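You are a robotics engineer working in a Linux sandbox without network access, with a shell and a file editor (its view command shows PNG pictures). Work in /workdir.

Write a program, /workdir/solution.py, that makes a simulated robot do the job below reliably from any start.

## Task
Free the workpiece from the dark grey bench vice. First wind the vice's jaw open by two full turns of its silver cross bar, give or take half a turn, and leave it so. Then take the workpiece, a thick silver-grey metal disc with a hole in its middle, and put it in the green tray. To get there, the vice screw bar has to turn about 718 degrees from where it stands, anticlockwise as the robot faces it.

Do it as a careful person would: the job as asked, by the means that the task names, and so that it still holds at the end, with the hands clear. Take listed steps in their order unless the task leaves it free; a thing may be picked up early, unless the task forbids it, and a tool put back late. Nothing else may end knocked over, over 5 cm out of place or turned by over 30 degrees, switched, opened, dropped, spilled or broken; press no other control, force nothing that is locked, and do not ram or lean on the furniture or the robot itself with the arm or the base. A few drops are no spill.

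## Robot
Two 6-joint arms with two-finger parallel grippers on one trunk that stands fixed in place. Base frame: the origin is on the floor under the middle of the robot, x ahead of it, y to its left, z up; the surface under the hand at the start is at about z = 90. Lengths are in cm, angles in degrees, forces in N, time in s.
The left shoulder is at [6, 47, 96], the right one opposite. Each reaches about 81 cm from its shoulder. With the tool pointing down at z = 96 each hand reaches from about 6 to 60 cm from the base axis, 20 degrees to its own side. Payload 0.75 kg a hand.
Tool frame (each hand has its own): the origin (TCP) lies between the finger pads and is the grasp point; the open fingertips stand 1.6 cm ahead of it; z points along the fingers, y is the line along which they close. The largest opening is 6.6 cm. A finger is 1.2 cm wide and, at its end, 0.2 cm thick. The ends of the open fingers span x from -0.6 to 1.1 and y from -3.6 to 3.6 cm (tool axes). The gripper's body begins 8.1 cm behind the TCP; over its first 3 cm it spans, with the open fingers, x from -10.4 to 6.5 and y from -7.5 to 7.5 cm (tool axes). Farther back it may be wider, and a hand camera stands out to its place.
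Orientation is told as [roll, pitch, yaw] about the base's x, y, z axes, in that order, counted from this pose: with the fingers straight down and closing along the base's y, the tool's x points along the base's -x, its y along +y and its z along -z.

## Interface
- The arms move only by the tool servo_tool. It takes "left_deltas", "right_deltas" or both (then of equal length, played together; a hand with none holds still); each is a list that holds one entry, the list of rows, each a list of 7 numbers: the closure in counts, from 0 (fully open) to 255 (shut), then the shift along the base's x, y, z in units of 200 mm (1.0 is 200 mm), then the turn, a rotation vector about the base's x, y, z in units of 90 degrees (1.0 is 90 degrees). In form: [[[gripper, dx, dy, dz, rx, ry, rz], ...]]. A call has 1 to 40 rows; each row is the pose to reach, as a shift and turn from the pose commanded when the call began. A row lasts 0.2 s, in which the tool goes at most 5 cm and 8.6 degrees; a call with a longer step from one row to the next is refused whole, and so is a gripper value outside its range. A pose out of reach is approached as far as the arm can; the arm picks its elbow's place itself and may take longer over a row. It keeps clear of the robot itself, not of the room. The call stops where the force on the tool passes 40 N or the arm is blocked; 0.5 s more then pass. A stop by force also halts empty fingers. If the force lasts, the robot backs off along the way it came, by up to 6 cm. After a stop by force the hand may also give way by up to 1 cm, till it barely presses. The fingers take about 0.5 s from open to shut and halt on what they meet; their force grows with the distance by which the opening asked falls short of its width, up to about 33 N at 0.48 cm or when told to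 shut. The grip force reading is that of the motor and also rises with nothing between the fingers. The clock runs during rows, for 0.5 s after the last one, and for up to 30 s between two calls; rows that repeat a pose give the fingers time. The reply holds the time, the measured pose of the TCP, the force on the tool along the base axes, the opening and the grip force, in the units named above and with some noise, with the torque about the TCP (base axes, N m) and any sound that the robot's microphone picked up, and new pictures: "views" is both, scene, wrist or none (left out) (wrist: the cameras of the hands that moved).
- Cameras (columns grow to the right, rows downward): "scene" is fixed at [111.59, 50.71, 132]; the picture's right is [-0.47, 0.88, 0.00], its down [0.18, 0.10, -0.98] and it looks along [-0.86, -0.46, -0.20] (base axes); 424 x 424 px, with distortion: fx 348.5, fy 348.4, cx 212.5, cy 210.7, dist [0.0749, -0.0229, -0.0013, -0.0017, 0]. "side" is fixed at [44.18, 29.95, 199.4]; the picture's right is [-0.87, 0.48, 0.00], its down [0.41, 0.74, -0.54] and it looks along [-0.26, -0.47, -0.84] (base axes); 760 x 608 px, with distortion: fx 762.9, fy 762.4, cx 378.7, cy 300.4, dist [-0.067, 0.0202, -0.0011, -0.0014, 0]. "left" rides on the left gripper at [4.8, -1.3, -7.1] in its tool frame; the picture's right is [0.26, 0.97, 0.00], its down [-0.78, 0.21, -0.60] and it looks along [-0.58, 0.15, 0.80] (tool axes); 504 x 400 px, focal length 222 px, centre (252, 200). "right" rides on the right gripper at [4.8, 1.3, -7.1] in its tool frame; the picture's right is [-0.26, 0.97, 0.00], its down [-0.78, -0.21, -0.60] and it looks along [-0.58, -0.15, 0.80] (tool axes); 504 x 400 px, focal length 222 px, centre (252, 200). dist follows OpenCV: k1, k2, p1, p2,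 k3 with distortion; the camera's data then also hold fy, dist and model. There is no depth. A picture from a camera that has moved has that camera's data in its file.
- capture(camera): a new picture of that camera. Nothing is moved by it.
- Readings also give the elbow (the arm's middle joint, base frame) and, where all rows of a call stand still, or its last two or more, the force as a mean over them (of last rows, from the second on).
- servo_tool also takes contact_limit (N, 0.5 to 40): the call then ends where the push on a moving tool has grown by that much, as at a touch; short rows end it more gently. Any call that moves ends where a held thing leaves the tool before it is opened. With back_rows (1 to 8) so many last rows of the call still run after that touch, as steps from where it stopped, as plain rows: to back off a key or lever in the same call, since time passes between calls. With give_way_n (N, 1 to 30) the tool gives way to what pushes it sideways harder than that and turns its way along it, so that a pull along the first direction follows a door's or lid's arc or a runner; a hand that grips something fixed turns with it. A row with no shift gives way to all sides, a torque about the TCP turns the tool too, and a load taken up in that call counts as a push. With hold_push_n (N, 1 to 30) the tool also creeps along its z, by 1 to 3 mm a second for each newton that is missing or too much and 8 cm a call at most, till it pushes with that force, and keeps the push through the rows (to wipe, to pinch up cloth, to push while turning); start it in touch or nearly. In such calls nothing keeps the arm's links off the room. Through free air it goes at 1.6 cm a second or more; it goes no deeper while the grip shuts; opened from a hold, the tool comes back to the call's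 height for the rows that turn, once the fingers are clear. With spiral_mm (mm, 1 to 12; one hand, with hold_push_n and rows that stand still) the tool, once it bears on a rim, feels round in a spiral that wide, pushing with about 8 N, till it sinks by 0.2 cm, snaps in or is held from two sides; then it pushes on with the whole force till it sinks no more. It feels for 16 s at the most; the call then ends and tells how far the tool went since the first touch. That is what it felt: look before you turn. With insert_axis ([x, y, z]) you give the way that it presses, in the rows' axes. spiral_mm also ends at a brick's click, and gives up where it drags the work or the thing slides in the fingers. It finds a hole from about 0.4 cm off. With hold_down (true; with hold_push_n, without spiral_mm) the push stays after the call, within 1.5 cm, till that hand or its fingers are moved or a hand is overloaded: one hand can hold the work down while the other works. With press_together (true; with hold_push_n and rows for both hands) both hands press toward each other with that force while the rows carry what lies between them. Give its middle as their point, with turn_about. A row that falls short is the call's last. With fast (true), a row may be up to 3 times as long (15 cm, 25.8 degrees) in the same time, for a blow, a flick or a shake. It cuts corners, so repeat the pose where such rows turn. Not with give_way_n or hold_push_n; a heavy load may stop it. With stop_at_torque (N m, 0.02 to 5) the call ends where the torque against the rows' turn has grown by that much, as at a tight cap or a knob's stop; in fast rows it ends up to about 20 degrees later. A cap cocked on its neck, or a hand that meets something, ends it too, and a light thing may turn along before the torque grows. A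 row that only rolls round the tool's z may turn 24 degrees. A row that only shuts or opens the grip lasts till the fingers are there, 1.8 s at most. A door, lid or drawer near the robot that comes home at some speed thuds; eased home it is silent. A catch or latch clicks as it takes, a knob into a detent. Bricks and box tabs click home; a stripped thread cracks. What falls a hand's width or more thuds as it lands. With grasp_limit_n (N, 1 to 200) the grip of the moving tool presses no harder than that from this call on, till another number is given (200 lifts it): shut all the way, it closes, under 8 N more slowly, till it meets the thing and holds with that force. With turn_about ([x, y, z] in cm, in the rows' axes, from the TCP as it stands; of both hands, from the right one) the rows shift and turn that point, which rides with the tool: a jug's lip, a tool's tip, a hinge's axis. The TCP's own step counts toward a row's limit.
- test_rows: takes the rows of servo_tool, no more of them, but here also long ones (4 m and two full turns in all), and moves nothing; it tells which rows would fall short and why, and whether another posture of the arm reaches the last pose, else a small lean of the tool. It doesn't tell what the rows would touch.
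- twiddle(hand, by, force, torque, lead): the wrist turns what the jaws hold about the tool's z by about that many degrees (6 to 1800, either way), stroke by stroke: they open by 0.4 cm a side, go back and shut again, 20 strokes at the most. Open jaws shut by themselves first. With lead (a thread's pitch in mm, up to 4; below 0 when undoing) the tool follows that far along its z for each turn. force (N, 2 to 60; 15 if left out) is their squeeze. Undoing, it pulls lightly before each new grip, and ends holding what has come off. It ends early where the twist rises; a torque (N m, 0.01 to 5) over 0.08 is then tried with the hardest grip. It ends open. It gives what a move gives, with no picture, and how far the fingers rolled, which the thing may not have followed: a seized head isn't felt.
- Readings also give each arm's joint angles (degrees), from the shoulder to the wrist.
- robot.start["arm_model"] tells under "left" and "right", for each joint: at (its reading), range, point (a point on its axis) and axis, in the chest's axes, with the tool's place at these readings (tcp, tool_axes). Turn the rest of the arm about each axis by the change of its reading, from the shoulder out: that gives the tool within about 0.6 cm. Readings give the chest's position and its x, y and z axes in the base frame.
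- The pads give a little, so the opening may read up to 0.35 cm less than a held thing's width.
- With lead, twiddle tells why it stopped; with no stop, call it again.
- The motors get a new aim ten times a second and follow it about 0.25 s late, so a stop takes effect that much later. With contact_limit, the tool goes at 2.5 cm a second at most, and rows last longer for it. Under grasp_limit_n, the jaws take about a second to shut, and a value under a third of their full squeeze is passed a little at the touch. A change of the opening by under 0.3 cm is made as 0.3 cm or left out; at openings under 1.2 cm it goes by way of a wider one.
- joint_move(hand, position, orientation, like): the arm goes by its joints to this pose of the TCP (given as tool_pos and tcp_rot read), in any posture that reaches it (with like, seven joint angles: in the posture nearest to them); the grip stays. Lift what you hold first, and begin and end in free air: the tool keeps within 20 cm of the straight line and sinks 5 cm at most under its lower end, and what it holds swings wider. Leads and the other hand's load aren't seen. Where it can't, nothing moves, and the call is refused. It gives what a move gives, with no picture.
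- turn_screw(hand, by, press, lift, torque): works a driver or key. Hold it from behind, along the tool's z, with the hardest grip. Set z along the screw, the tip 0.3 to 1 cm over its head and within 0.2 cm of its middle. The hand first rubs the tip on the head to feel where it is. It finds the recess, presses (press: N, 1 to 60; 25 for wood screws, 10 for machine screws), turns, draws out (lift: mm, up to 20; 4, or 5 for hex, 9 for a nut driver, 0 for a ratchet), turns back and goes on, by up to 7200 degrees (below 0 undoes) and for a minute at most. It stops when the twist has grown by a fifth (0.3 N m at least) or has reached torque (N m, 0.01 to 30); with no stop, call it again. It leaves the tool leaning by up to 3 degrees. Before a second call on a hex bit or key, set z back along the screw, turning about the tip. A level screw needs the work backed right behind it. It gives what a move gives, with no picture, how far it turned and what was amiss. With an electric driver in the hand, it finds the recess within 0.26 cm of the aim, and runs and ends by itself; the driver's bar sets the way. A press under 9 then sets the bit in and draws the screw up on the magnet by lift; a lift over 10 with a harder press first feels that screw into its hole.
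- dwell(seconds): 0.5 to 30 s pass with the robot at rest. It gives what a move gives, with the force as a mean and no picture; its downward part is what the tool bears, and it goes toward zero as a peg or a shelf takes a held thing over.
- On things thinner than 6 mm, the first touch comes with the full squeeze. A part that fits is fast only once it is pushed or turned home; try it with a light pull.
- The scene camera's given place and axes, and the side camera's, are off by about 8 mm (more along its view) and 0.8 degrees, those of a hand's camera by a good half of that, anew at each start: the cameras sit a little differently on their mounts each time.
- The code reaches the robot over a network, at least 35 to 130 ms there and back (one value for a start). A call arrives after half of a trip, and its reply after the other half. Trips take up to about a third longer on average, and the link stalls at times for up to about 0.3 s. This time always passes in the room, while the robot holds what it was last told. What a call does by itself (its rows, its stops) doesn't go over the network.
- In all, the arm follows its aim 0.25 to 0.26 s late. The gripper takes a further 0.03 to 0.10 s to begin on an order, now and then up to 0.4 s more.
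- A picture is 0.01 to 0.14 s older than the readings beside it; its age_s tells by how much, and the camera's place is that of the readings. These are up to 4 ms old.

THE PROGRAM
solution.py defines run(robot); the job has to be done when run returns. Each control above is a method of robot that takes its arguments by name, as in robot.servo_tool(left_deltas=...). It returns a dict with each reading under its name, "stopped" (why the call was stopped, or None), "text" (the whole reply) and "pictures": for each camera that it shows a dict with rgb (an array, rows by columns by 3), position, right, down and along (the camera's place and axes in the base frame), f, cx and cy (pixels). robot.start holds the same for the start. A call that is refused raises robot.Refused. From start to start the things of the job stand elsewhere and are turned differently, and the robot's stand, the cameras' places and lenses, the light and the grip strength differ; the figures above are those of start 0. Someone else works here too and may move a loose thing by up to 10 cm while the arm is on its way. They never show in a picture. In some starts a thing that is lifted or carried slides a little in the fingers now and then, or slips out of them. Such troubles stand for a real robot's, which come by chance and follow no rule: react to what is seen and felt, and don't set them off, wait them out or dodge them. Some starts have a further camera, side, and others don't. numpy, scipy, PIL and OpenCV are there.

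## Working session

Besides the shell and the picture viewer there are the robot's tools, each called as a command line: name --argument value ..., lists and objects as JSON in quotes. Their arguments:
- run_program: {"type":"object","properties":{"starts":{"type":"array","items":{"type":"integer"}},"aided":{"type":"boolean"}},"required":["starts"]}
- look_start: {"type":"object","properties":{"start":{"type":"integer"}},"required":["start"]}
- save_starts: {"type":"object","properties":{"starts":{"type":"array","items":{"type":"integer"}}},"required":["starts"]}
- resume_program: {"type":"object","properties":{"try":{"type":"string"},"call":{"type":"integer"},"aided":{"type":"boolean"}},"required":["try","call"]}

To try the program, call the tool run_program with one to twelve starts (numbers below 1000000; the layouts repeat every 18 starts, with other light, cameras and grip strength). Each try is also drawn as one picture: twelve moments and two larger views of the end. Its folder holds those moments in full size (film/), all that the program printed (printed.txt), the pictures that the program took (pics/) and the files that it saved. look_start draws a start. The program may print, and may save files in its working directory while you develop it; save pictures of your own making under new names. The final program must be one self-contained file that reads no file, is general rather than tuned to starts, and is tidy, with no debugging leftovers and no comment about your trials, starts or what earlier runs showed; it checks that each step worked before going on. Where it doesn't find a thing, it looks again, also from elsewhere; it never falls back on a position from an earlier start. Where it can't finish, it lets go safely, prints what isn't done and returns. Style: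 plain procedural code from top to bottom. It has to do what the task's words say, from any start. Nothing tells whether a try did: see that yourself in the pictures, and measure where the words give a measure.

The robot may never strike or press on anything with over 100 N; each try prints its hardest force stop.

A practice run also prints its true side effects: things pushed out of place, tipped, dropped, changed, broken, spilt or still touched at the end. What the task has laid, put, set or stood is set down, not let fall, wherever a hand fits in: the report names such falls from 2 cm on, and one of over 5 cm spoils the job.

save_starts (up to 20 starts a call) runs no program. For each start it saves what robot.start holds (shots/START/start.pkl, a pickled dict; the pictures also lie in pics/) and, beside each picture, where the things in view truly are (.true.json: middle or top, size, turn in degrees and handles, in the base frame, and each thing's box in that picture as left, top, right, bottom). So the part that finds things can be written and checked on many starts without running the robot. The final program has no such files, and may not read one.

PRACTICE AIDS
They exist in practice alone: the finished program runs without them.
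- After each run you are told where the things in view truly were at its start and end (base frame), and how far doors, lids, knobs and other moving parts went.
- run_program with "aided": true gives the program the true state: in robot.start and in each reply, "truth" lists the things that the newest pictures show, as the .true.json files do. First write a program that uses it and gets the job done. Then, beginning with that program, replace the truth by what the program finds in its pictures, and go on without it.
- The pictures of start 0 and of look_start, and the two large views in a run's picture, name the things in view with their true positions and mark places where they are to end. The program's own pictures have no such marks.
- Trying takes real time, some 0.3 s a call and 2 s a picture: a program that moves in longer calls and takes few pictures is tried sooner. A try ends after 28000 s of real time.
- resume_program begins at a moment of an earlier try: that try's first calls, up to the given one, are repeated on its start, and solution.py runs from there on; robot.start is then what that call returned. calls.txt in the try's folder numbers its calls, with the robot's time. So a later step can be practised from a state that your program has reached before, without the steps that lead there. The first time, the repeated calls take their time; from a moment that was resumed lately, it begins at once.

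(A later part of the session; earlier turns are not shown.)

```bash
cd /workdir; cat mk.sh; cat src/p1.py src/p2.py
```

```text
#!/bin/bash
cd /workdir
cat src/p*.py > solution.py
if [ "$1" != final ]; then echo "NOSIDE=${1:-False}" >> solution.py; cat wrap.py >> solution.py; fi
python3 -m py_compile solution.py && wc -l solution.py
"""Wind a bench vice open by two turns, take the disc out of it and set it down in the green tray.

The arms' readings are too coarse for this work, so each hand matches a model of the vice to the
edges in its own pictures and corrects its readings by that. Lengths are in cm, angles in radians.
The vice's axes: x along the screw toward the cross bar, y along the jaws, z up; their origin lies
on the bench under the face of the fixed jaw.
"""
import warnings
from types import SimpleNamespace

import cv2
import numpy as np
from scipy import ndimage
from scipy.spatial import ConvexHull
from scipy.spatial.transform import Rotation

DEG = np.pi / 180
UP = np.array([0.0, 0.0, 1.0])
TOOL_DOWN = np.diag([-1.0, 1.0, -1.0])
BENCH_HEIGHT = 90.0
WANTED_TURN = 720 * DEG

FIXED, JAW, BAR = range(3)      # the parts of the vice that move together
SCREW_HEIGHT = 5.8
SCREW_LEAD = 0.6 / (360 * DEG)
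BAR_FROM_JAW = 7.56
SLIDE_HEIGHT = 8.6
JAW_HEIGHT = 12.4
ANVIL_TOP = np.array([-8.76, 0, 9.4])
BOLT_HEADS = np.array([(x, y, 1.8) for x in (-9.1, -2.1) for y in (-6.5, 6.5)])
DISC_RADIUS, DISC_HEIGHT = 2.25, 1.2
TRAY_LENGTH, TRAY_WIDTH, TRAY_HEIGHT, TRAY_FLOOR = 14.0, 10.0, 1.6, 0.4
FINGER_MIDDLE = 0.17            # of the fingertips, along the tool's x
FINGER_REACH = 1.6              # from the TCP to the fingertips
HAND_LENGTH = 20.0              # from the wrist to the TCP
ARM_REACH = 56.5                # from the shoulder to the wrist, with the elbow still a little bent


# ---------------------------------------------------------------- geometry

def rot(vector):
    return Rotation.from_rotvec(vector).as_matrix()


def rotvec(matrix):
    return Rotation.from_matrix(matrix).as_rotvec()


def unit(vector):
    return vector / (np.linalg.norm(vector, axis=-1, keepdims=True) + 1e-9)


def changed(record, **fields):
    return SimpleNamespace(**{**vars(record), **fields})


def placement(origin, axes=np.eye(3), gap=0.0, bar=0.0):
    """Where a model stands; for the vice also the gap of its jaws and the angle of its bar."""
    return SimpleNamespace(o=np.array(origin, float), R=axes, gap=gap, bar=bar)


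def moved(place, step, pivot):
    """The placement after a step: turn about the pivot (3), shift (3), gap, bar."""
    turn = rot(step[:3])
    return placement(pivot + turn @ (place.o - pivot) + step[3:6], turn @ place.R,
                     place.gap + step[6], place.bar + step[7])


def step_between(first, second, pivot):
    turn = second.R @ first.R.T
    return np.r_[rotvec(turn), second.o - pivot - turn @ (first.o - pivot),
                 second.gap - first.gap, second.bar - first.bar]


def freedom(turn, shift, gap=0.0, bar=0.0):
    """How far each number of a step may be expected to go."""
    return np.r_[np.ones(3) * turn, np.ones(3) * shift, gap, bar] + 1e-5


# ---------------------------------------------------------------- models

def solid(points, part=FIXED, crease=25 * DEG):
    """The convex body around the points, with its faces and edges."""
    points = np.asarray(points, float)
    hull = ConvexHull(points)
    planes, face = np.unique(hull.equations.round(5), axis=0, return_inverse=True)
    face = face.ravel()
    edges = np.array([(corners[k - 1], corners[k - 2], face[i], face[near[k]])
                      for i, (corners, near) in enumerate(zip(hull.simplices, hull.neighbors))
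                      for k in range(3) if near[k] > i and face[i] != face[near[k]]])
    sharp = (planes[edges[:, 2], :3] * planes[edges[:, 3], :3]).sum(1) < np.cos(crease)
    return SimpleNamespace(planes=planes, starts=points[edges[:, 0]], ends=points[edges[:, 1]],
                           faces=edges[:, 2:], sharp=sharp, part=part)


def wire(points):
    """A line through the points that hides nothing."""
    count = len(points) - 1
    return SimpleNamespace(planes=np.array([[0.0, 0, 0, 1]]), starts=points[:-1], ends=points[1:],
                           faces=np.zeros((count, 2), int), sharp=np.ones(count, bool), part=FIXED)


def prism(profile, half_width):
    return [(x, side * half_width, z) for x, z in profile for side in (-1, 1)]


def box(x0, x1, half_width, z0, z1):
    return prism([(x, z) for x in (x0, x1) for z in (z0, z1)], half_width)


def lathe(axis, centre, profile, count=24):
    """Points of a round body; the profile lists (place along the axis, radius)."""
    angles = np.arange(count) * 2 * np.pi / count
    rings = [np.c_[np.full(count, at), r * np.cos(angles), r * np.sin(angles)] for at, r in profile]
    return np.roll(np.vstack(rings), axis, 1) + centre


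def vice_model():
    foot = [lathe(2, (x, y, 0), [(0, 1.93), (1.15, 1.93)], 16) for x in (-10.01, -1.15) for y in (-6.53, 6.53)]
    knob = np.array([(-0.89, 0.51), (-0.41, 0.75), (0, 0.85), (0.41, 0.75), (0.72, 0.46), (0.84, 0.14)])
    knobs = [solid(lathe(1, (BAR_FROM_JAW, side * 7.56, SCREW_HEIGHT), knob * (side, 1), 16), BAR, 80 * DEG)
             for side in (-1, 1)]
    return [
        solid(np.vstack(foot)),
        solid(box(-11.48, -1.08, 3.88, 1.15, 8.92)),                                        # body
        solid(box(-10.86, -6.66, 2.76, 8.92, 9.4)),                                         # anvil
        solid(prism([(-5.71, 8.92), (-2.97, 12.11), (-2.46, 12.11), (-2.46, 8.92)], 3.68)),  # neck
        solid(box(-2.46, -0.71, 6.86, 9.3, 12.18)),                                         # jaws and plates
        solid(box(-0.71, 0, 7.06, 9.2, 12.38)),
        solid(box(0, 0.71, 7.06, 9.2, 12.38), JAW),
        solid(box(0.71, 2.46, 6.86, 9.3, 12.18), JAW),
        solid(box(-9, 0.74, 2.35, 3.51, SLIDE_HEIGHT), JAW),                                # slide
        solid(prism([(0.74, 2.98), (0.74, 11.73), (3.49, 11.93), (5.57, 8.54), (5.57, 2.96)], 3.69), JAW),
        solid(lathe(0, (0, 0, SCREW_HEIGHT), [(5.57, 1.51), (8.72, 1.51)]), JAW),           # hub
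        solid(lathe(1, (BAR_FROM_JAW, 0, SCREW_HEIGHT), [(-7.56, 0.51), (7.56, 0.51)]), BAR),
    ] + knobs


def finger_model(opening):
    """The outline of both fingertips, in the tool's axes."""
    tip = np.array([(1.23, 1.29, -1.14), (0.66, 0.05, 1.66), (-0.32, 0, 1.54), (-1.25, 0.26, -1.14)])
    return [wire((tip + (0, opening / 2, 0)) * (1, side, 1)) for side in (-1, 1)]


def face_model(*rings):
    """The rim of the disc's upper face and further rings, each given as (depth, radius)."""
    circles = [lathe(2, (0, 0, 0), [(DISC_HEIGHT - depth, radius)], 32) for depth, radius in ((0, DISC_RADIUS),) + rings]
    return [wire(np.vstack([circle, circle[:1]])) for circle in circles]


def tray_model():
    """The tray's floor and its four walls."""
    floor = np.array(box(-TRAY_LENGTH / 2, TRAY_LENGTH / 2, TRAY_WIDTH / 2, 0, TRAY_FLOOR))
    block = floor * (1, 1, TRAY_HEIGHT / TRAY_FLOOR)
    sides = [block[block[:, axis] * side > 0] for axis in (0, 1) for side in (-1, 1)]
    return [solid(floor)] + [solid(np.vstack([side, side * (0.92, 0.88, 1)])) for side in sides]


def hand_points():
    """Points on the open fingers, the camera and the gripper's body, in the tool's axes."""
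    fingers = [(x, side * y, z) for side in (-1, 1)
               for xs, ys, z in (((-0.3, 0.7), (3.3, 3.6), 1.6), ((-0.8, 1.0), (3.3, 4.1), 0.2),
                                 ((-1.3, 1.3), (3.3, 4.6), -1.2), ((-1.8, 1.8), (3.3, 5.5), -4.5))
               for x in xs for y in ys]
    camera = [(x, y, -6.5) for x in (3, 6) for y in (-3, 0, 3)]
    body = [(x, y, -8.1) for x in np.linspace(-10.4, 6.5, 9) for y in np.linspace(-7.5, 7.5, 7)]
    return np.array(fingers + camera + body)


VICE, TRAY, HAND = vice_model(), tray_model(), hand_points()
BORED_FACE, PLAIN_FACE = face_model((0, 1.05), (0.35, 0.6)), face_model((0, 0.6))


# ---------------------------------------------------------------- pictures

def make_view(picture, axes=None, origin=None):
    """A picture with its camera, its colour slopes and the mask of the pixels that may be used."""
    if axes is None:
        u, _, v = np.linalg.svd(np.c_[picture["right"], picture["down"], picture["along"]])
        axes, origin = u @ v, np.array(picture["position"], float)
    image = cv2.GaussianBlur(picture["rgb"].astype(np.float32), (0, 0), 1)
    level = 8 * (cv2.GaussianBlur(image, (0, 0), 4) + 20)
    slopes = [cv2.Sobel(image, -1, k, 1 - k) / level for k in (1, 0)]
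    free = np.zeros(image.shape[:2], np.float32)
    free[3:-3, 3:-3] = 1
    return SimpleNamespace(R=axes, o=origin, f=picture["f"], centre=np.array([picture["cx"], picture["cy"]]) - 0.5,
                           dist=picture.get("dist", (0, 0)), image=image, free=free, vice=None,
                           slopes=[2.5 * s - 1.5 * s.mean(2, keepdims=True) for s in slopes])


def project(view, points):
    local = (points - view.o) @ view.R
    flat = local[..., :2] / np.maximum(local[..., 2:], 0.5)
    r2 = np.minimum((flat * flat).sum(-1, keepdims=True), 1)
    return flat * (1 + view.dist[0] * r2 + view.dist[1] * r2 * r2) * view.f + view.centre


def sample(image, pixels):
    pixels = pixels.astype(np.float32)
    return cv2.remap(image, pixels[..., 0], pixels[..., 1], cv2.INTER_LINEAR)


def mask_out(view, pixels, margin):
    hull = [cv2.convexHull(np.clip(pixels, -5000, 5000).astype(np.int32))]
    cv2.fillPoly(view.free, hull, 0)
    cv2.polylines(view.free, hull, True, 0, 2 * margin)


def part_frame(part, place):
    axes, origin = place.R, place.o
    if part != FIXED:
        origin = origin + axes[:, 0] * place.gap
    if part == BAR:
        turn = rot([place.bar, 0, 0])
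        axes, origin = axes @ turn, origin + axes @ (UP - turn @ UP) * SCREW_HEIGHT
    return axes, origin


def face_planes(body, place):
    axes, origin = part_frame(body.part, place)
    normals = body.planes[:, :3] @ axes.T
    return np.c_[normals, body.planes[:, 3] - normals @ origin]


def in_sight(model, place, view, points):
    """Which points lie in front of the camera with no body of the model in between."""
    rays = points - view.o
    seen = rays @ view.R[:, 2] > 1
    for body in model:
        planes = face_planes(body, place)
        rate = rays @ planes[:, :3].T + 1e-9
        crossing = -(planes[:, :3] @ view.o + planes[:, 3] + 0.01) / rate
        seen &= np.where(rate < 0, crossing, 0).max(1) >= np.where(rate > 0, crossing, 1).min(1)
    return seen


def outline(model, place, view, spacing=4):
    """Points on the model's visible edges, the edges' directions there and their parts."""
    points, directions, parts = [np.zeros((0, 3))], [np.zeros((0, 3))], []
    for body in model:
        planes = face_planes(body, place)
        front = (planes[:, :3] @ view.o + planes[:, 3] > 0)[body.faces]
        shown = (front[:, 0] != front[:, 1]) | (front[:, 0] & body.sharp)
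        if not shown.any():
            continue
        axes, origin = part_frame(body.part, place)
        starts, ends = body.starts[shown] @ axes.T + origin, body.ends[shown] @ axes.T + origin
        lengths = np.minimum(np.linalg.norm(project(view, starts) - project(view, ends), axis=1), 500) / spacing
        total = np.cumsum(lengths)
        marks = np.arange(0.5, total[-1])
        edge = np.searchsorted(total, marks)
        spans = (ends - starts)[edge]
        points.append(ends[edge] - spans * ((total[edge] - marks) / lengths[edge])[:, None])
        directions.append(unit(spans))
        parts += [body.part] * len(marks)
    points, directions, parts = np.vstack(points), np.vstack(directions), np.array(parts, int)
    seen = in_sight(model, place, view, points) if view.vice is None else in_sight(VICE, view.vice, view, points)
    return points[seen], directions[seen], parts[seen]


def edge_normals(view, points, directions):
    pixels = project(view, points)
    along = unit(project(view, points + 0.05 * directions) - pixels)
    return pixels, along[..., ::-1] * (-1, 1)


# ---------------------------------------------------------------- matching models to pictures

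def edge_peaks(view, pixels, normals, reach):
    """Offset and strength (0 to 1) of the picture's edges along each normal."""
    steps = np.arange(-reach - 1, reach + 2)
    lines = pixels[:, None] + steps[:, None] * normals[:, None]
    along = normals[:, ::-1] * (1, -1)
    sx, sy = (sum(sample(slope, lines + side * along[:, None]) for side in (-1.5, 0, 1.5)) / 3 for slope in view.slopes)
    across, askew = (np.sqrt(((sx * d[:, :1, None] + sy * d[:, 1:, None]) ** 2).mean(2)) for d in (normals, along))
    before, here, after = across[:, :-2], across[:, 1:-1], across[:, 2:]
    is_peak = (here > before) & (here >= after) & (sample(view.free, lines[:, 1:-1]) > 0.99)
    offsets = steps[1:-1] + np.clip((before - after) / (2 * np.minimum(before - 2 * here + after, -1e-9)), -0.5, 0.5)
    return offsets, is_peak * here ** 2 / (here ** 2 + 0.02 ** 2 + 9 * askew[:, 1:-1] ** 2)


def refine(model, place, expected, spread, pivot, view, widths=(4, 2.5, 1.5, 1, 1)):
    """Draw the model's outline onto the nearest edges. The result tells what share of it found one."""
    for width in widths:
        points, directions, parts = outline(model, place, view)
        pixels, normals = edge_normals(view, points, directions)
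        usable = sample(view.free, pixels[:, None])[:, 0] > 0.99 if len(points) else np.zeros(0, bool)
        if usable.sum() < 15:
            return changed(place, match=0.0, bar_match=0.0, merit=-np.inf)
        points, parts, pixels, normals = points[usable], parts[usable], pixels[usable], normals[usable]
        offsets, strengths = edge_peaks(view, pixels, normals, int(3 * width) + 1)
        screw = place.R[:, 0]
        motions = [np.cross(axis, points - pivot) for axis in np.eye(3)] + list(np.eye(3)) + [
            (parts != FIXED)[:, None] * screw,
            (parts == BAR)[:, None] * np.cross(screw, points - place.o - place.R[:, 2] * SCREW_HEIGHT)]
        jacobian = np.stack([((project(view, points + 1e-3 * m) - pixels) * normals).sum(1) * 1e3 for m in motions], 1)
        strayed, step = step_between(expected, place, pivot), np.zeros(8)
        for _ in range(4):
            weights = strengths * np.exp(-0.5 * ((offsets - (jacobian @ step)[:, None]) / width) ** 2)
            total = weights.sum(1)
            weighted = jacobian.T * total / (total + 0.25) / (8 * width ** 2)
            step = np.linalg.solve(weighted @ jacobian + np.diag(spread ** -2.0),
                                   weighted @ ((weights * offsets).sum(1) / (total + 1e-9)) - strayed / spread ** 2)
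        place = moved(place, step, pivot)
    hits = (strengths * np.exp(-0.5 * ((offsets - (jacobian @ step)[:, None]) / 1.3) ** 2)).max(1)
    surprise = (((strayed + step) / spread) ** 2).sum()
    return changed(place, match=hits.mean(), bar_match=hits[parts == BAR].sum() / ((parts == BAR).sum() + 5),
                   merit=(hits - 0.15).sum() - surprise)


def edge_maps(view, blur):
    """For twelve directions: how near each pixel is to an edge of that direction, less the clutter around it."""
    sx, sy = view.slopes
    xx, xy, yy = (sx * sx).mean(2), (sx * sy).mean(2), (sy * sy).mean(2)
    maps = []
    for angle in np.arange(12) * np.pi / 12:
        c, s = np.cos(angle), np.sin(angle)
        across = c * c * xx + 2 * c * s * xy + s * s * yy
        edges = (across / (across + 0.025 ** 2 + 12 * (xx + yy - across)) * view.free).astype(np.float32)
        near = cv2.dilate(cv2.GaussianBlur(edges, (0, 0), 1), np.ones((blur, blur)))
        near = cv2.GaussianBlur(near, (0, 0), blur / 3)
        maps.append((near - 0.7 * cv2.GaussianBlur(near, (0, 0), 3 * blur + 4)) * view.free)
    return np.pad(np.array(maps), ((0, 0), (1, 1), (1, 1)))


def votes(maps, pixels, normals):
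    direction = np.round(np.arctan2(normals[..., 1], normals[..., 0]) / np.pi * 12).astype(int) % 12
    column = np.clip(pixels[..., 0] + 1.5, 0, maps.shape[2] - 1).astype(int)
    row = np.clip(pixels[..., 1] + 1.5, 0, maps.shape[1] - 1).astype(int)
    return maps[direction, row, column].sum(-1)


def likely_places(model, place, view, maps, reach, count):
    """The placements, up to the angle reach off as the camera sees it, whose outlines lie best on edges."""
    points, directions, _ = outline(model, place, view, 7)
    if len(points) < 10:
        return []
    sight = points.mean(0) - view.o
    across = unit(np.cross(sight, view.R[:, 1]))
    marks = np.arange(-reach, reach, 3 / view.f)
    swings = np.array([a * across + b * np.cross(unit(sight), across)
                       for a in marks for b in marks if np.hypot(a, b) <= reach])
    turns, found = rot(swings).transpose(0, 2, 1), []
    for roll in np.array([-6, -3, 0, 3, 6]) * DEG:
        for stretch in (-0.1, -0.05, 0, 0.05, 0.1):
            turn = rot(unit(sight) * roll)
            rays = (points - view.o) @ turn.T + sight * stretch
            _, normals = edge_normals(view, rays + view.o, directions @ turn.T)
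            score = votes(maps, project(view, rays @ turns + view.o), normals) * (1 + stretch)
            found += [(score[k], swings[k], roll, stretch) for k in np.argsort(-score)[:6]]
    places, taken = [], []
    for _, swing, roll, stretch in sorted(found, key=lambda entry: -entry[0]):
        key = np.r_[swing * view.f / 5, roll / 0.09, stretch / 0.09]
        if len(places) < count and all(np.linalg.norm(key - other) > 1 for other in taken):
            taken.append(key)
            rolled = moved(place, np.r_[unit(sight) * roll, sight * stretch, 0, 0], view.o)
            places.append(moved(rolled, np.r_[swing, np.zeros(5)], view.o))
    return places


def locate(model, expected, spread, pivot, view, reach, count=5):
    """The best match of the model near the expected placement."""
    starts = [expected] + likely_places(model, expected, view, edge_maps(view, 3), reach, count)
    return max((refine(model, start, expected, spread, pivot, view) for start in starts), key=lambda fit: fit.merit)


def clearest(fits):
    return max(filter(None, fits), key=lambda fit: fit.match, default=None)


def camera_mount(picture, position, axes, opening):
    """Axes and place of a hand's camera in the tool's axes, as its picture of the fingertips tells them."""
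    view = make_view(picture)
    view.R, view.o = axes.T @ view.R, axes.T @ (view.o - position)
    view.slopes = [0.3 * slope for slope in view.slopes]    # so that faint creases within the fingers count less
    fit = clearest(locate(finger_model(opening), placement(depth * view.R[:, 2]), freedom(0.4 * DEG, 0.5),
                          view.o, view, 9 * DEG) for depth in (-1.3, 0, 1.3))
    return SimpleNamespace(R=fit.R.T @ view.R, o=fit.R.T @ (view.o - fit.o), match=fit.match)


def hand_view(picture, position, axes, mount, opening):
    """The view of a hand's camera with the tool at this pose; the fingers are masked out."""
    view = make_view(picture, axes @ mount.R, position + axes @ mount.o)
    for finger in finger_model(opening):
        outer, tip_a, tip_b, inner = project(view, position + np.vstack([finger.starts, finger.ends[-1]]) @ axes.T)
        mask_out(view, np.array([tip_a, tip_b, tip_a + 800 * unit(outer - tip_a), tip_b + 800 * unit(inner - tip_b)]), 5)
    return view


def tints(view):
    """Log ratios of green and of blue to red, freed of the picture's colour cast."""
    levels = np.log(cv2.GaussianBlur(view.image, (0, 0), 1.5) + 8)
    ratios = levels[..., 1:] - levels[..., :1]
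    return (ratios - np.median(ratios, (0, 1))).transpose(2, 0, 1)


def vice_paint(view):
    green, blue = tints(view)
    return np.exp(-0.5 * (((blue - 0.24) / 0.06) ** 2 + ((green - 0.62 * blue) / 0.03) ** 2)) * view.free


def tray_paint(view):
    green, blue = tints(view)
    return np.clip((green - 0.6 * np.maximum(blue, 0) - 0.08) / 0.08, 0, 1) * view.free


SEARCH_STEP = 1.5
SEARCH_GRID = np.stack(np.meshgrid(np.arange(8, 68, SEARCH_STEP), np.arange(-52, 53, SEARCH_STEP),
                                   [BENCH_HEIGHT], indexing="ij"), -1)[:, :, 0]
SEARCH_YAWS = np.arange(0, 360, 10) * DEG


def vice_votes(view):
    """How well the vice would fit the view at each heading and place of the search grid, in standard scores."""
    score = np.zeros((len(SEARCH_YAWS),) + SEARCH_GRID.shape[:2])
    paint = np.pad(cv2.GaussianBlur(vice_paint(view), (0, 0), 3), 1)
    maps = {}
    for i, j in np.ndindex(*(np.array(score.shape[1:]) // 10)):
        patch = np.s_[10 * i:10 * i + 10, 10 * j:10 * j + 10]
        origins = SEARCH_GRID[patch].reshape(-1, 1, 3)
        middle = origins.mean((0, 1))
        if sample(paint, project(view, origins + UP * SLIDE_HEIGHT)).max() < 0.2:
            continue
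        scale = view.f / np.linalg.norm(middle + UP * SLIDE_HEIGHT - view.o)
        blur = int(np.clip(scale * SEARCH_STEP / 2, 1, 4)) * 2 + 1
        if blur not in maps:
            maps[blur] = edge_maps(view, blur) + 0.6 * paint
        for k, yaw in enumerate(SEARCH_YAWS):
            points, directions, _ = outline(VICE, placement(middle, rot(UP * yaw), 2 * DISC_RADIUS), view, 1.2 * scale)
            _, normals = edge_normals(view, points, directions)
            total = votes(maps[blur], project(view, points - middle + origins), normals)
            score[k][patch] = total.reshape(10, 10) / np.sqrt(len(points) + 1)
    return score
```

```bash
cd /workdir; cat src/p3.py src/p4.py
```

```text
# ---------------------------------------------------------------- moving the arms

def make_arm(robot, side):
    """An arm's state. turn and shift correct its readings; mount is its camera's pose on the tool."""
    start = robot.start
    shoulder = np.array(start["chest position"]) + start["arm_model"][side]["point"][1] @ np.array(start["chest axes"])
    return SimpleNamespace(robot=robot, side=side, reply=start, shoulder=shoulder, closure=0, turn=np.eye(3),
                           shift=np.zeros(3), mount=None, first_images=[start["pictures"][side]["rgb"]])


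def reading(arm, name):
    return np.array(arm.reply[f"{arm.side}_{name}"], float)


def tool_pose(arm):
    axes = Rotation.from_euler("xyz", reading(arm, "tcp_rot"), degrees=True).as_matrix() @ TOOL_DOWN
    return reading(arm, "tool_pos") + arm.shift, arm.turn @ axes


def servo(arm, shift=np.zeros(3), turn=np.zeros(3), rest=0, **options):
    """Shift and turn the commanded pose, then rest for some rows. False if the robot stopped short."""
    count = int(np.clip(np.ceil(max(np.linalg.norm(shift) / 2.5, np.linalg.norm(turn) / (7 * DEG))), 1, 40 - rest))
    shares = np.r_[np.arange(1, count + 1) / count, np.ones(rest)]
    rows = [[arm.closure] + (share * np.r_[shift / 20, turn / (90 * DEG)]).tolist() for share in shares]
    arm.reply = arm.robot.servo_tool(**{f"{arm.side}_deltas": [rows]}, **options)
    return not arm.reply["stopped"]


def move(arm, position, axes, stride=60.0, tolerance=0.8):
    """Steer the tool along a straight line, making up for the joints' give after each stride."""
    start = tool_pose(arm)[0]
    count = int(np.linalg.norm(position - start) / stride) + 1
    for share in np.r_[np.arange(1, count + 1) / count, 1, 1]:
        at, facing = tool_pose(arm)
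        turn = arm.turn.T @ rotvec(axes @ facing.T)
        if np.linalg.norm(position - at) < tolerance and np.linalg.norm(turn) < 3 * DEG:
            break
        if not servo(arm, start + share * (position - start) - at, turn):
            return False
    return True


def overreach(arm, position, axes):
    return max(np.linalg.norm(position - HAND_LENGTH * axes[:, 2] - arm.shoulder) - ARM_REACH, 0.0)


def move_near(arm, position, axes, tolerance=2.0):
    """Go to the pose in free air, or as near to it at that height as the arm reaches with ease."""
    for _ in range(4):
        position = position + overreach(arm, position, axes) * unit((arm.shoulder - position) * (1, 1, 0))
    move(arm, position, axes, tolerance=tolerance)


def swing(arm, position, axes, wrist_pitch):
    """Go to a pose in free air by the joints, with the wrist bent to the given side."""
    reach = position - arm.shoulder
    with warnings.catch_warnings():
        warnings.simplefilter("ignore")
        angles = Rotation.from_matrix(arm.turn.T @ axes @ TOOL_DOWN).as_euler("xyz", degrees=True)
    like = [-float(np.arctan2(reach[1], reach[0]) / DEG), 10, 0, 100, 0, wrist_pitch, 0]
    arm.reply = arm.robot.joint_move(hand=arm.side, position=(position - arm.shift).tolist(),
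                                     orientation=angles.tolist(), like=like)


def rest_position(arm):
    return arm.shoulder + (24, 0, 21)


def go_to_rest(arm):
    move(arm, rest_position(arm), TOOL_DOWN, tolerance=2)


def grip(arm, closure):
    arm.closure = closure
    servo(arm, rest=3)


# ---------------------------------------------------------------- looking at the vice

def take_view(arm):
    """A new view. The first ones also tell the mount: laid over each other, only the fingers stay dark in them."""
    picture = arm.robot.capture(camera=arm.side)["pictures"][arm.side]
    position, axes = tool_pose(arm)
    opening = reading(arm, "grip_width")
    if len(arm.first_images) < 7 and arm.closure == 0:
        arm.first_images.append(picture["rgb"])
        overlay = dict(picture, rgb=np.max(arm.first_images, 0))
        arm.mount = clearest([arm.mount, camera_mount(overlay, position - arm.shift, arm.turn.T @ axes, opening)])
    view = hand_view(picture, position, axes, arm.mount, opening)
    if arm.closure:
        held = lathe(2, (FINGER_MIDDLE, 0, 0), [(0.3, DISC_RADIUS + 0.3), (2.2, DISC_RADIUS + 0.3)])
        mask_out(view, project(view, position + held @ axes.T), 3)
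    return view


def match_vice(arm, vice, view, doubt, gap_doubt, bar_range):
    """Where the view shows the vice. Its bar may stand at any angle of bar_range."""
    pivot = tool_pose(arm)[0]
    spread = freedom(doubt * 2 * DEG, doubt * 0.6, gap_doubt, 10 * DEG)
    fit = locate(VICE, vice, spread, pivot, view, doubt * 5 * DEG)
    for bar in np.arange(*bar_range, 10 * DEG):
        if abs(bar - fit.bar) > 12 * DEG:
            other = refine(VICE, changed(fit, bar=bar), changed(vice, bar=bar), spread, pivot, view, (4, 2, 1))
            if other.merit > fit.merit + 3 and other.bar_match > fit.bar_match:
                fit = refine(VICE, other, changed(vice, bar=other.bar), spread, pivot, view)
    return fit


def align(arm, vice, fit, view):
    """Correct the arm's readings, and the view's camera, so that the vice is seen where it stands."""
    turn = vice.R @ fit.R.T
    position = tool_pose(arm)[0]
    arm.shift = arm.shift + vice.o + turn @ (position - fit.o) - position
    arm.turn = turn @ arm.turn
    view.R, view.o = turn @ view.R, vice.o + turn @ (view.o - fit.o)


def look(arm, vice, doubt=1.0, gap_doubt=0.0, bar_range=(0, 0)):
    """Take a picture and, if it shows the vice clearly, align the arm by it."""
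    view = take_view(arm)
    for widened in (doubt, doubt + 1.5):
        fit = match_vice(arm, vice, view, widened, gap_doubt, bar_range)
        if fit.match > min(0.4 + 0.05 * widened, 0.52) and fit.merit > 40 + 30 * widened:
            align(arm, vice, fit, view)
            shows_bar = fit.bar_match > 0.35
            vice.gap, vice.bar = fit.gap, fit.bar if shows_bar else vice.bar
            return changed(view, shows_vice=True, shows_bar=shows_bar)
    return changed(view, shows_vice=False, shows_bar=False)


def over_vice(vice, x, y, z, lean=0.0):
    """A pose with the fingers down and closing along the jaws; lean tips the hand away from the bar."""
    return vice.o + vice.R @ (x, y, z), vice.R @ rot([0, -lean, 0]) @ np.diag([1.0, -1, -1])


def overview_pose(vice):
    return over_vice(vice, 8, 0, 24)


def find_vice(robot, arms):
    """Search the fixed cameras' pictures, then make sure from above with the nearer hand."""
    def spread_out(score):
        return ndimage.maximum_filter(score, (1, 5, 5)) + 0.2 * score

    def best_guess():
        k, i, j = np.unravel_index(score.argmax(), score.shape)
        return placement(SEARCH_GRID[i, j], rot(UP * SEARCH_YAWS[k]), 2 * DISC_RADIUS)

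    score = sum(spread_out(vice_votes(make_view(picture)))
                for name, picture in robot.start["pictures"].items() if name not in ("left", "right"))
    for _ in range(6):
        visited = best_guess()
        arm = min(arms, key=lambda a: np.linalg.norm(a.shoulder - visited.o))
        for other in arms:
            if other is not arm:
                go_to_rest(other)
        move_near(arm, *overview_pose(visited))
        view = take_view(arm)
        score = score + spread_out(vice_votes(view))
        fit = match_vice(arm, best_guess(), view, 2.5, 0.3, (-90 * DEG, 90 * DEG))
        if fit.match > 0.45:
            position = tool_pose(arm)[0]
            level = rot(UP * np.arctan2(fit.R[1, 0], fit.R[0, 0]))
            vice = placement(position + level @ fit.R.T @ (fit.o - position), level, fit.gap, fit.bar)
            align(arm, vice, fit, view)
            if measure_gap(arm, vice):
                return vice, arm
        go_to_rest(arm)
        arm.turn, arm.shift = np.eye(3), np.zeros(3)
        score[:, np.linalg.norm(SEARCH_GRID - visited.o, axis=2) < 8] -= 4
    raise RuntimeError("the vice was not found")


def measure_gap(arm, vice):
    """Set the vice's gap from two views from above. False if they don't show the vice."""
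    gaps = []
    for pose in (overview_pose(vice), over_vice(vice, 4, 0, 21)):
        move_near(arm, *pose, tolerance=0.8)
        if look(arm, vice, 1.5, 0.5).shows_vice:
            gaps.append(vice.gap)
    if gaps:
        vice.gap = np.mean(gaps)
    return bool(gaps)


# ---------------------------------------------------------------- winding

STAND_OFF, THRESHOLD, ENGAGED = 5.5, 3.6, 0.55    # of the TCP from the bar
ROLL_LIMIT = 125 * DEG          # beyond it the hand's camera would swing under the hand
ENTRY_ANGLE, TOUCH_ANGLE = 63 * DEG, 22 * DEG    # from the fingers' line to the bar


def fork_pose(vice, back, roll, rise=0.0, dip=0.0):
    """A pose facing the hub, with the open fingers to both sides of the screw's axis."""
    axes = vice.R @ rot([0, -dip, 0]) @ rot([roll, 0, 0]) @ np.array([[0, 0, -1], [0, -1, 0], [-1.0, 0, 0]])
    centre = vice.o + vice.R @ (vice.gap + BAR_FROM_JAW + back, 0, SCREW_HEIGHT + rise)
    return centre - FINGER_MIDDLE * axes[:, 0], axes


def fork_roll(arm, vice):
    down = vice.R.T @ tool_pose(arm)[1][:, 0]
    return np.arctan2(down[1], -down[2])


def watch_bar(arm, vice, expected=None, doubt=1.0):
    """Align the arm and follow the bar, which should by now have come to the expected angle."""
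    before = vice.bar
    vice.bar = before if expected is None else expected
    vice.gap += SCREW_LEAD * (vice.bar - before)
    assumed = vice.bar
    view = look(arm, vice, doubt, 0.0, (min(before, assumed) - 30 * DEG, max(before, assumed) + 31 * DEG))
    vice.gap += SCREW_LEAD * (vice.bar - assumed)
    return view.shows_bar


def settle(arm, vice, back, roll):
    """Bring the fork to a place on the screw's axis, till a picture shows it there."""
    for _ in range(4):
        if not move(arm, *fork_pose(vice, back, roll), stride=1.2, tolerance=0.25):
            return False
        seen = watch_bar(arm, vice)
        miss = vice.R.T @ (tool_pose(arm)[0] - fork_pose(vice, back, roll)[0])
        if seen and abs(miss[0]) < 0.4 and np.hypot(miss[1], miss[2]) < 0.6:
            return True
    return False


def stroke(arm, vice, wanted):
    """Put the open fingers astride the hub, roll the bar on by up to half a turn toward wanted, and draw back."""
    sense = np.sign(wanted - vice.bar)
    entry = (sense * vice.bar - ENTRY_ANGLE + ROLL_LIMIT) % np.pi - ROLL_LIMIT
    half_turns = sense * vice.bar - ENTRY_ANGLE - entry
    end = min(ROLL_LIMIT, sense * wanted - half_turns - TOUCH_ANGLE)
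    start = fork_roll(arm, vice)
    for roll in np.linspace(start, sense * entry, int(abs(sense * entry - start) / (130 * DEG)) + 2)[1:]:
        move(arm, *fork_pose(vice, STAND_OFF, roll))
        watch_bar(arm, vice, doubt=1.5)
    if settle(arm, vice, THRESHOLD, sense * entry) and settle(arm, vice, ENGAGED, sense * entry):
        for roll in np.linspace(entry, end, int((end - entry) / (70 * DEG)) + 2)[1:]:
            went = move(arm, *fork_pose(vice, ENGAGED, sense * roll), tolerance=0.5)
            pushed_to = half_turns + sense * fork_roll(arm, vice) + TOUCH_ANGLE
            watch_bar(arm, vice, sense * max(sense * vice.bar, pushed_to))
            if not went or half_turns + roll + TOUCH_ANGLE - sense * vice.bar > 30 * DEG:
                break
        servo(arm, turn=arm.turn.T @ tool_pose(arm)[1][:, 2] * sense * 30 * DEG)
    move(arm, *fork_pose(vice, STAND_OFF, fork_roll(arm, vice), rise=0.5), stride=1.2)
    watch_bar(arm, vice)


def wind(arm, vice, angle):
    """Turn the bar on by the angle, then take the arm away. Gives the angle that it was seen to turn."""
    high = fork_pose(vice, 9, 0, 14, 10 * DEG)
    swing(arm, *high, wrist_pitch=-60)
    turned = 0.0
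    for rise, dip in ((4, 10), (6, 25), (1, 0)):
        move(arm, *fork_pose(vice, 9, 0, rise, dip * DEG))
        if look(arm, vice, 2.5, 0.0, (vice.bar - 90 * DEG, vice.bar + 90 * DEG)).shows_bar:
            first = vice.bar
            for _ in range(8):
                stroke(arm, vice, first + angle)
                turned = vice.bar - first
                if abs(angle - turned) < 20 * DEG:
                    break
            move(arm, *fork_pose(vice, STAND_OFF + 2, 0, rise=2), tolerance=1.5)
            break
    move(arm, *high, tolerance=2)
    swing(arm, rest_position(arm), TOOL_DOWN, wrist_pitch=100)
    return turned


def open_vice(winder, watcher, vice):
    """Wind the jaw open. The bar looks the same after half a turn, so the jaw's travel checks the count."""
    first_gap, turned = vice.gap, 0.0
    for _ in range(3):
        go_to_rest(watcher)
        turned += wind(winder, vice, WANTED_TURN - turned)
        measure_gap(watcher, vice)
        miscount = (vice.gap - first_gap) / SCREW_LEAD - turned
        if abs(miscount) > 140 * DEG:
            turned += np.pi * np.round(miscount / np.pi)
        if abs(turned - WANTED_TURN) < 60 * DEG:
            print(f"The bar has turned by {turned / DEG:.0f} degrees, the jaw by {vice.gap - first_gap:.2f} cm.")
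            return
    raise RuntimeError(f"the bar has turned by {turned / DEG:.0f} degrees")
```

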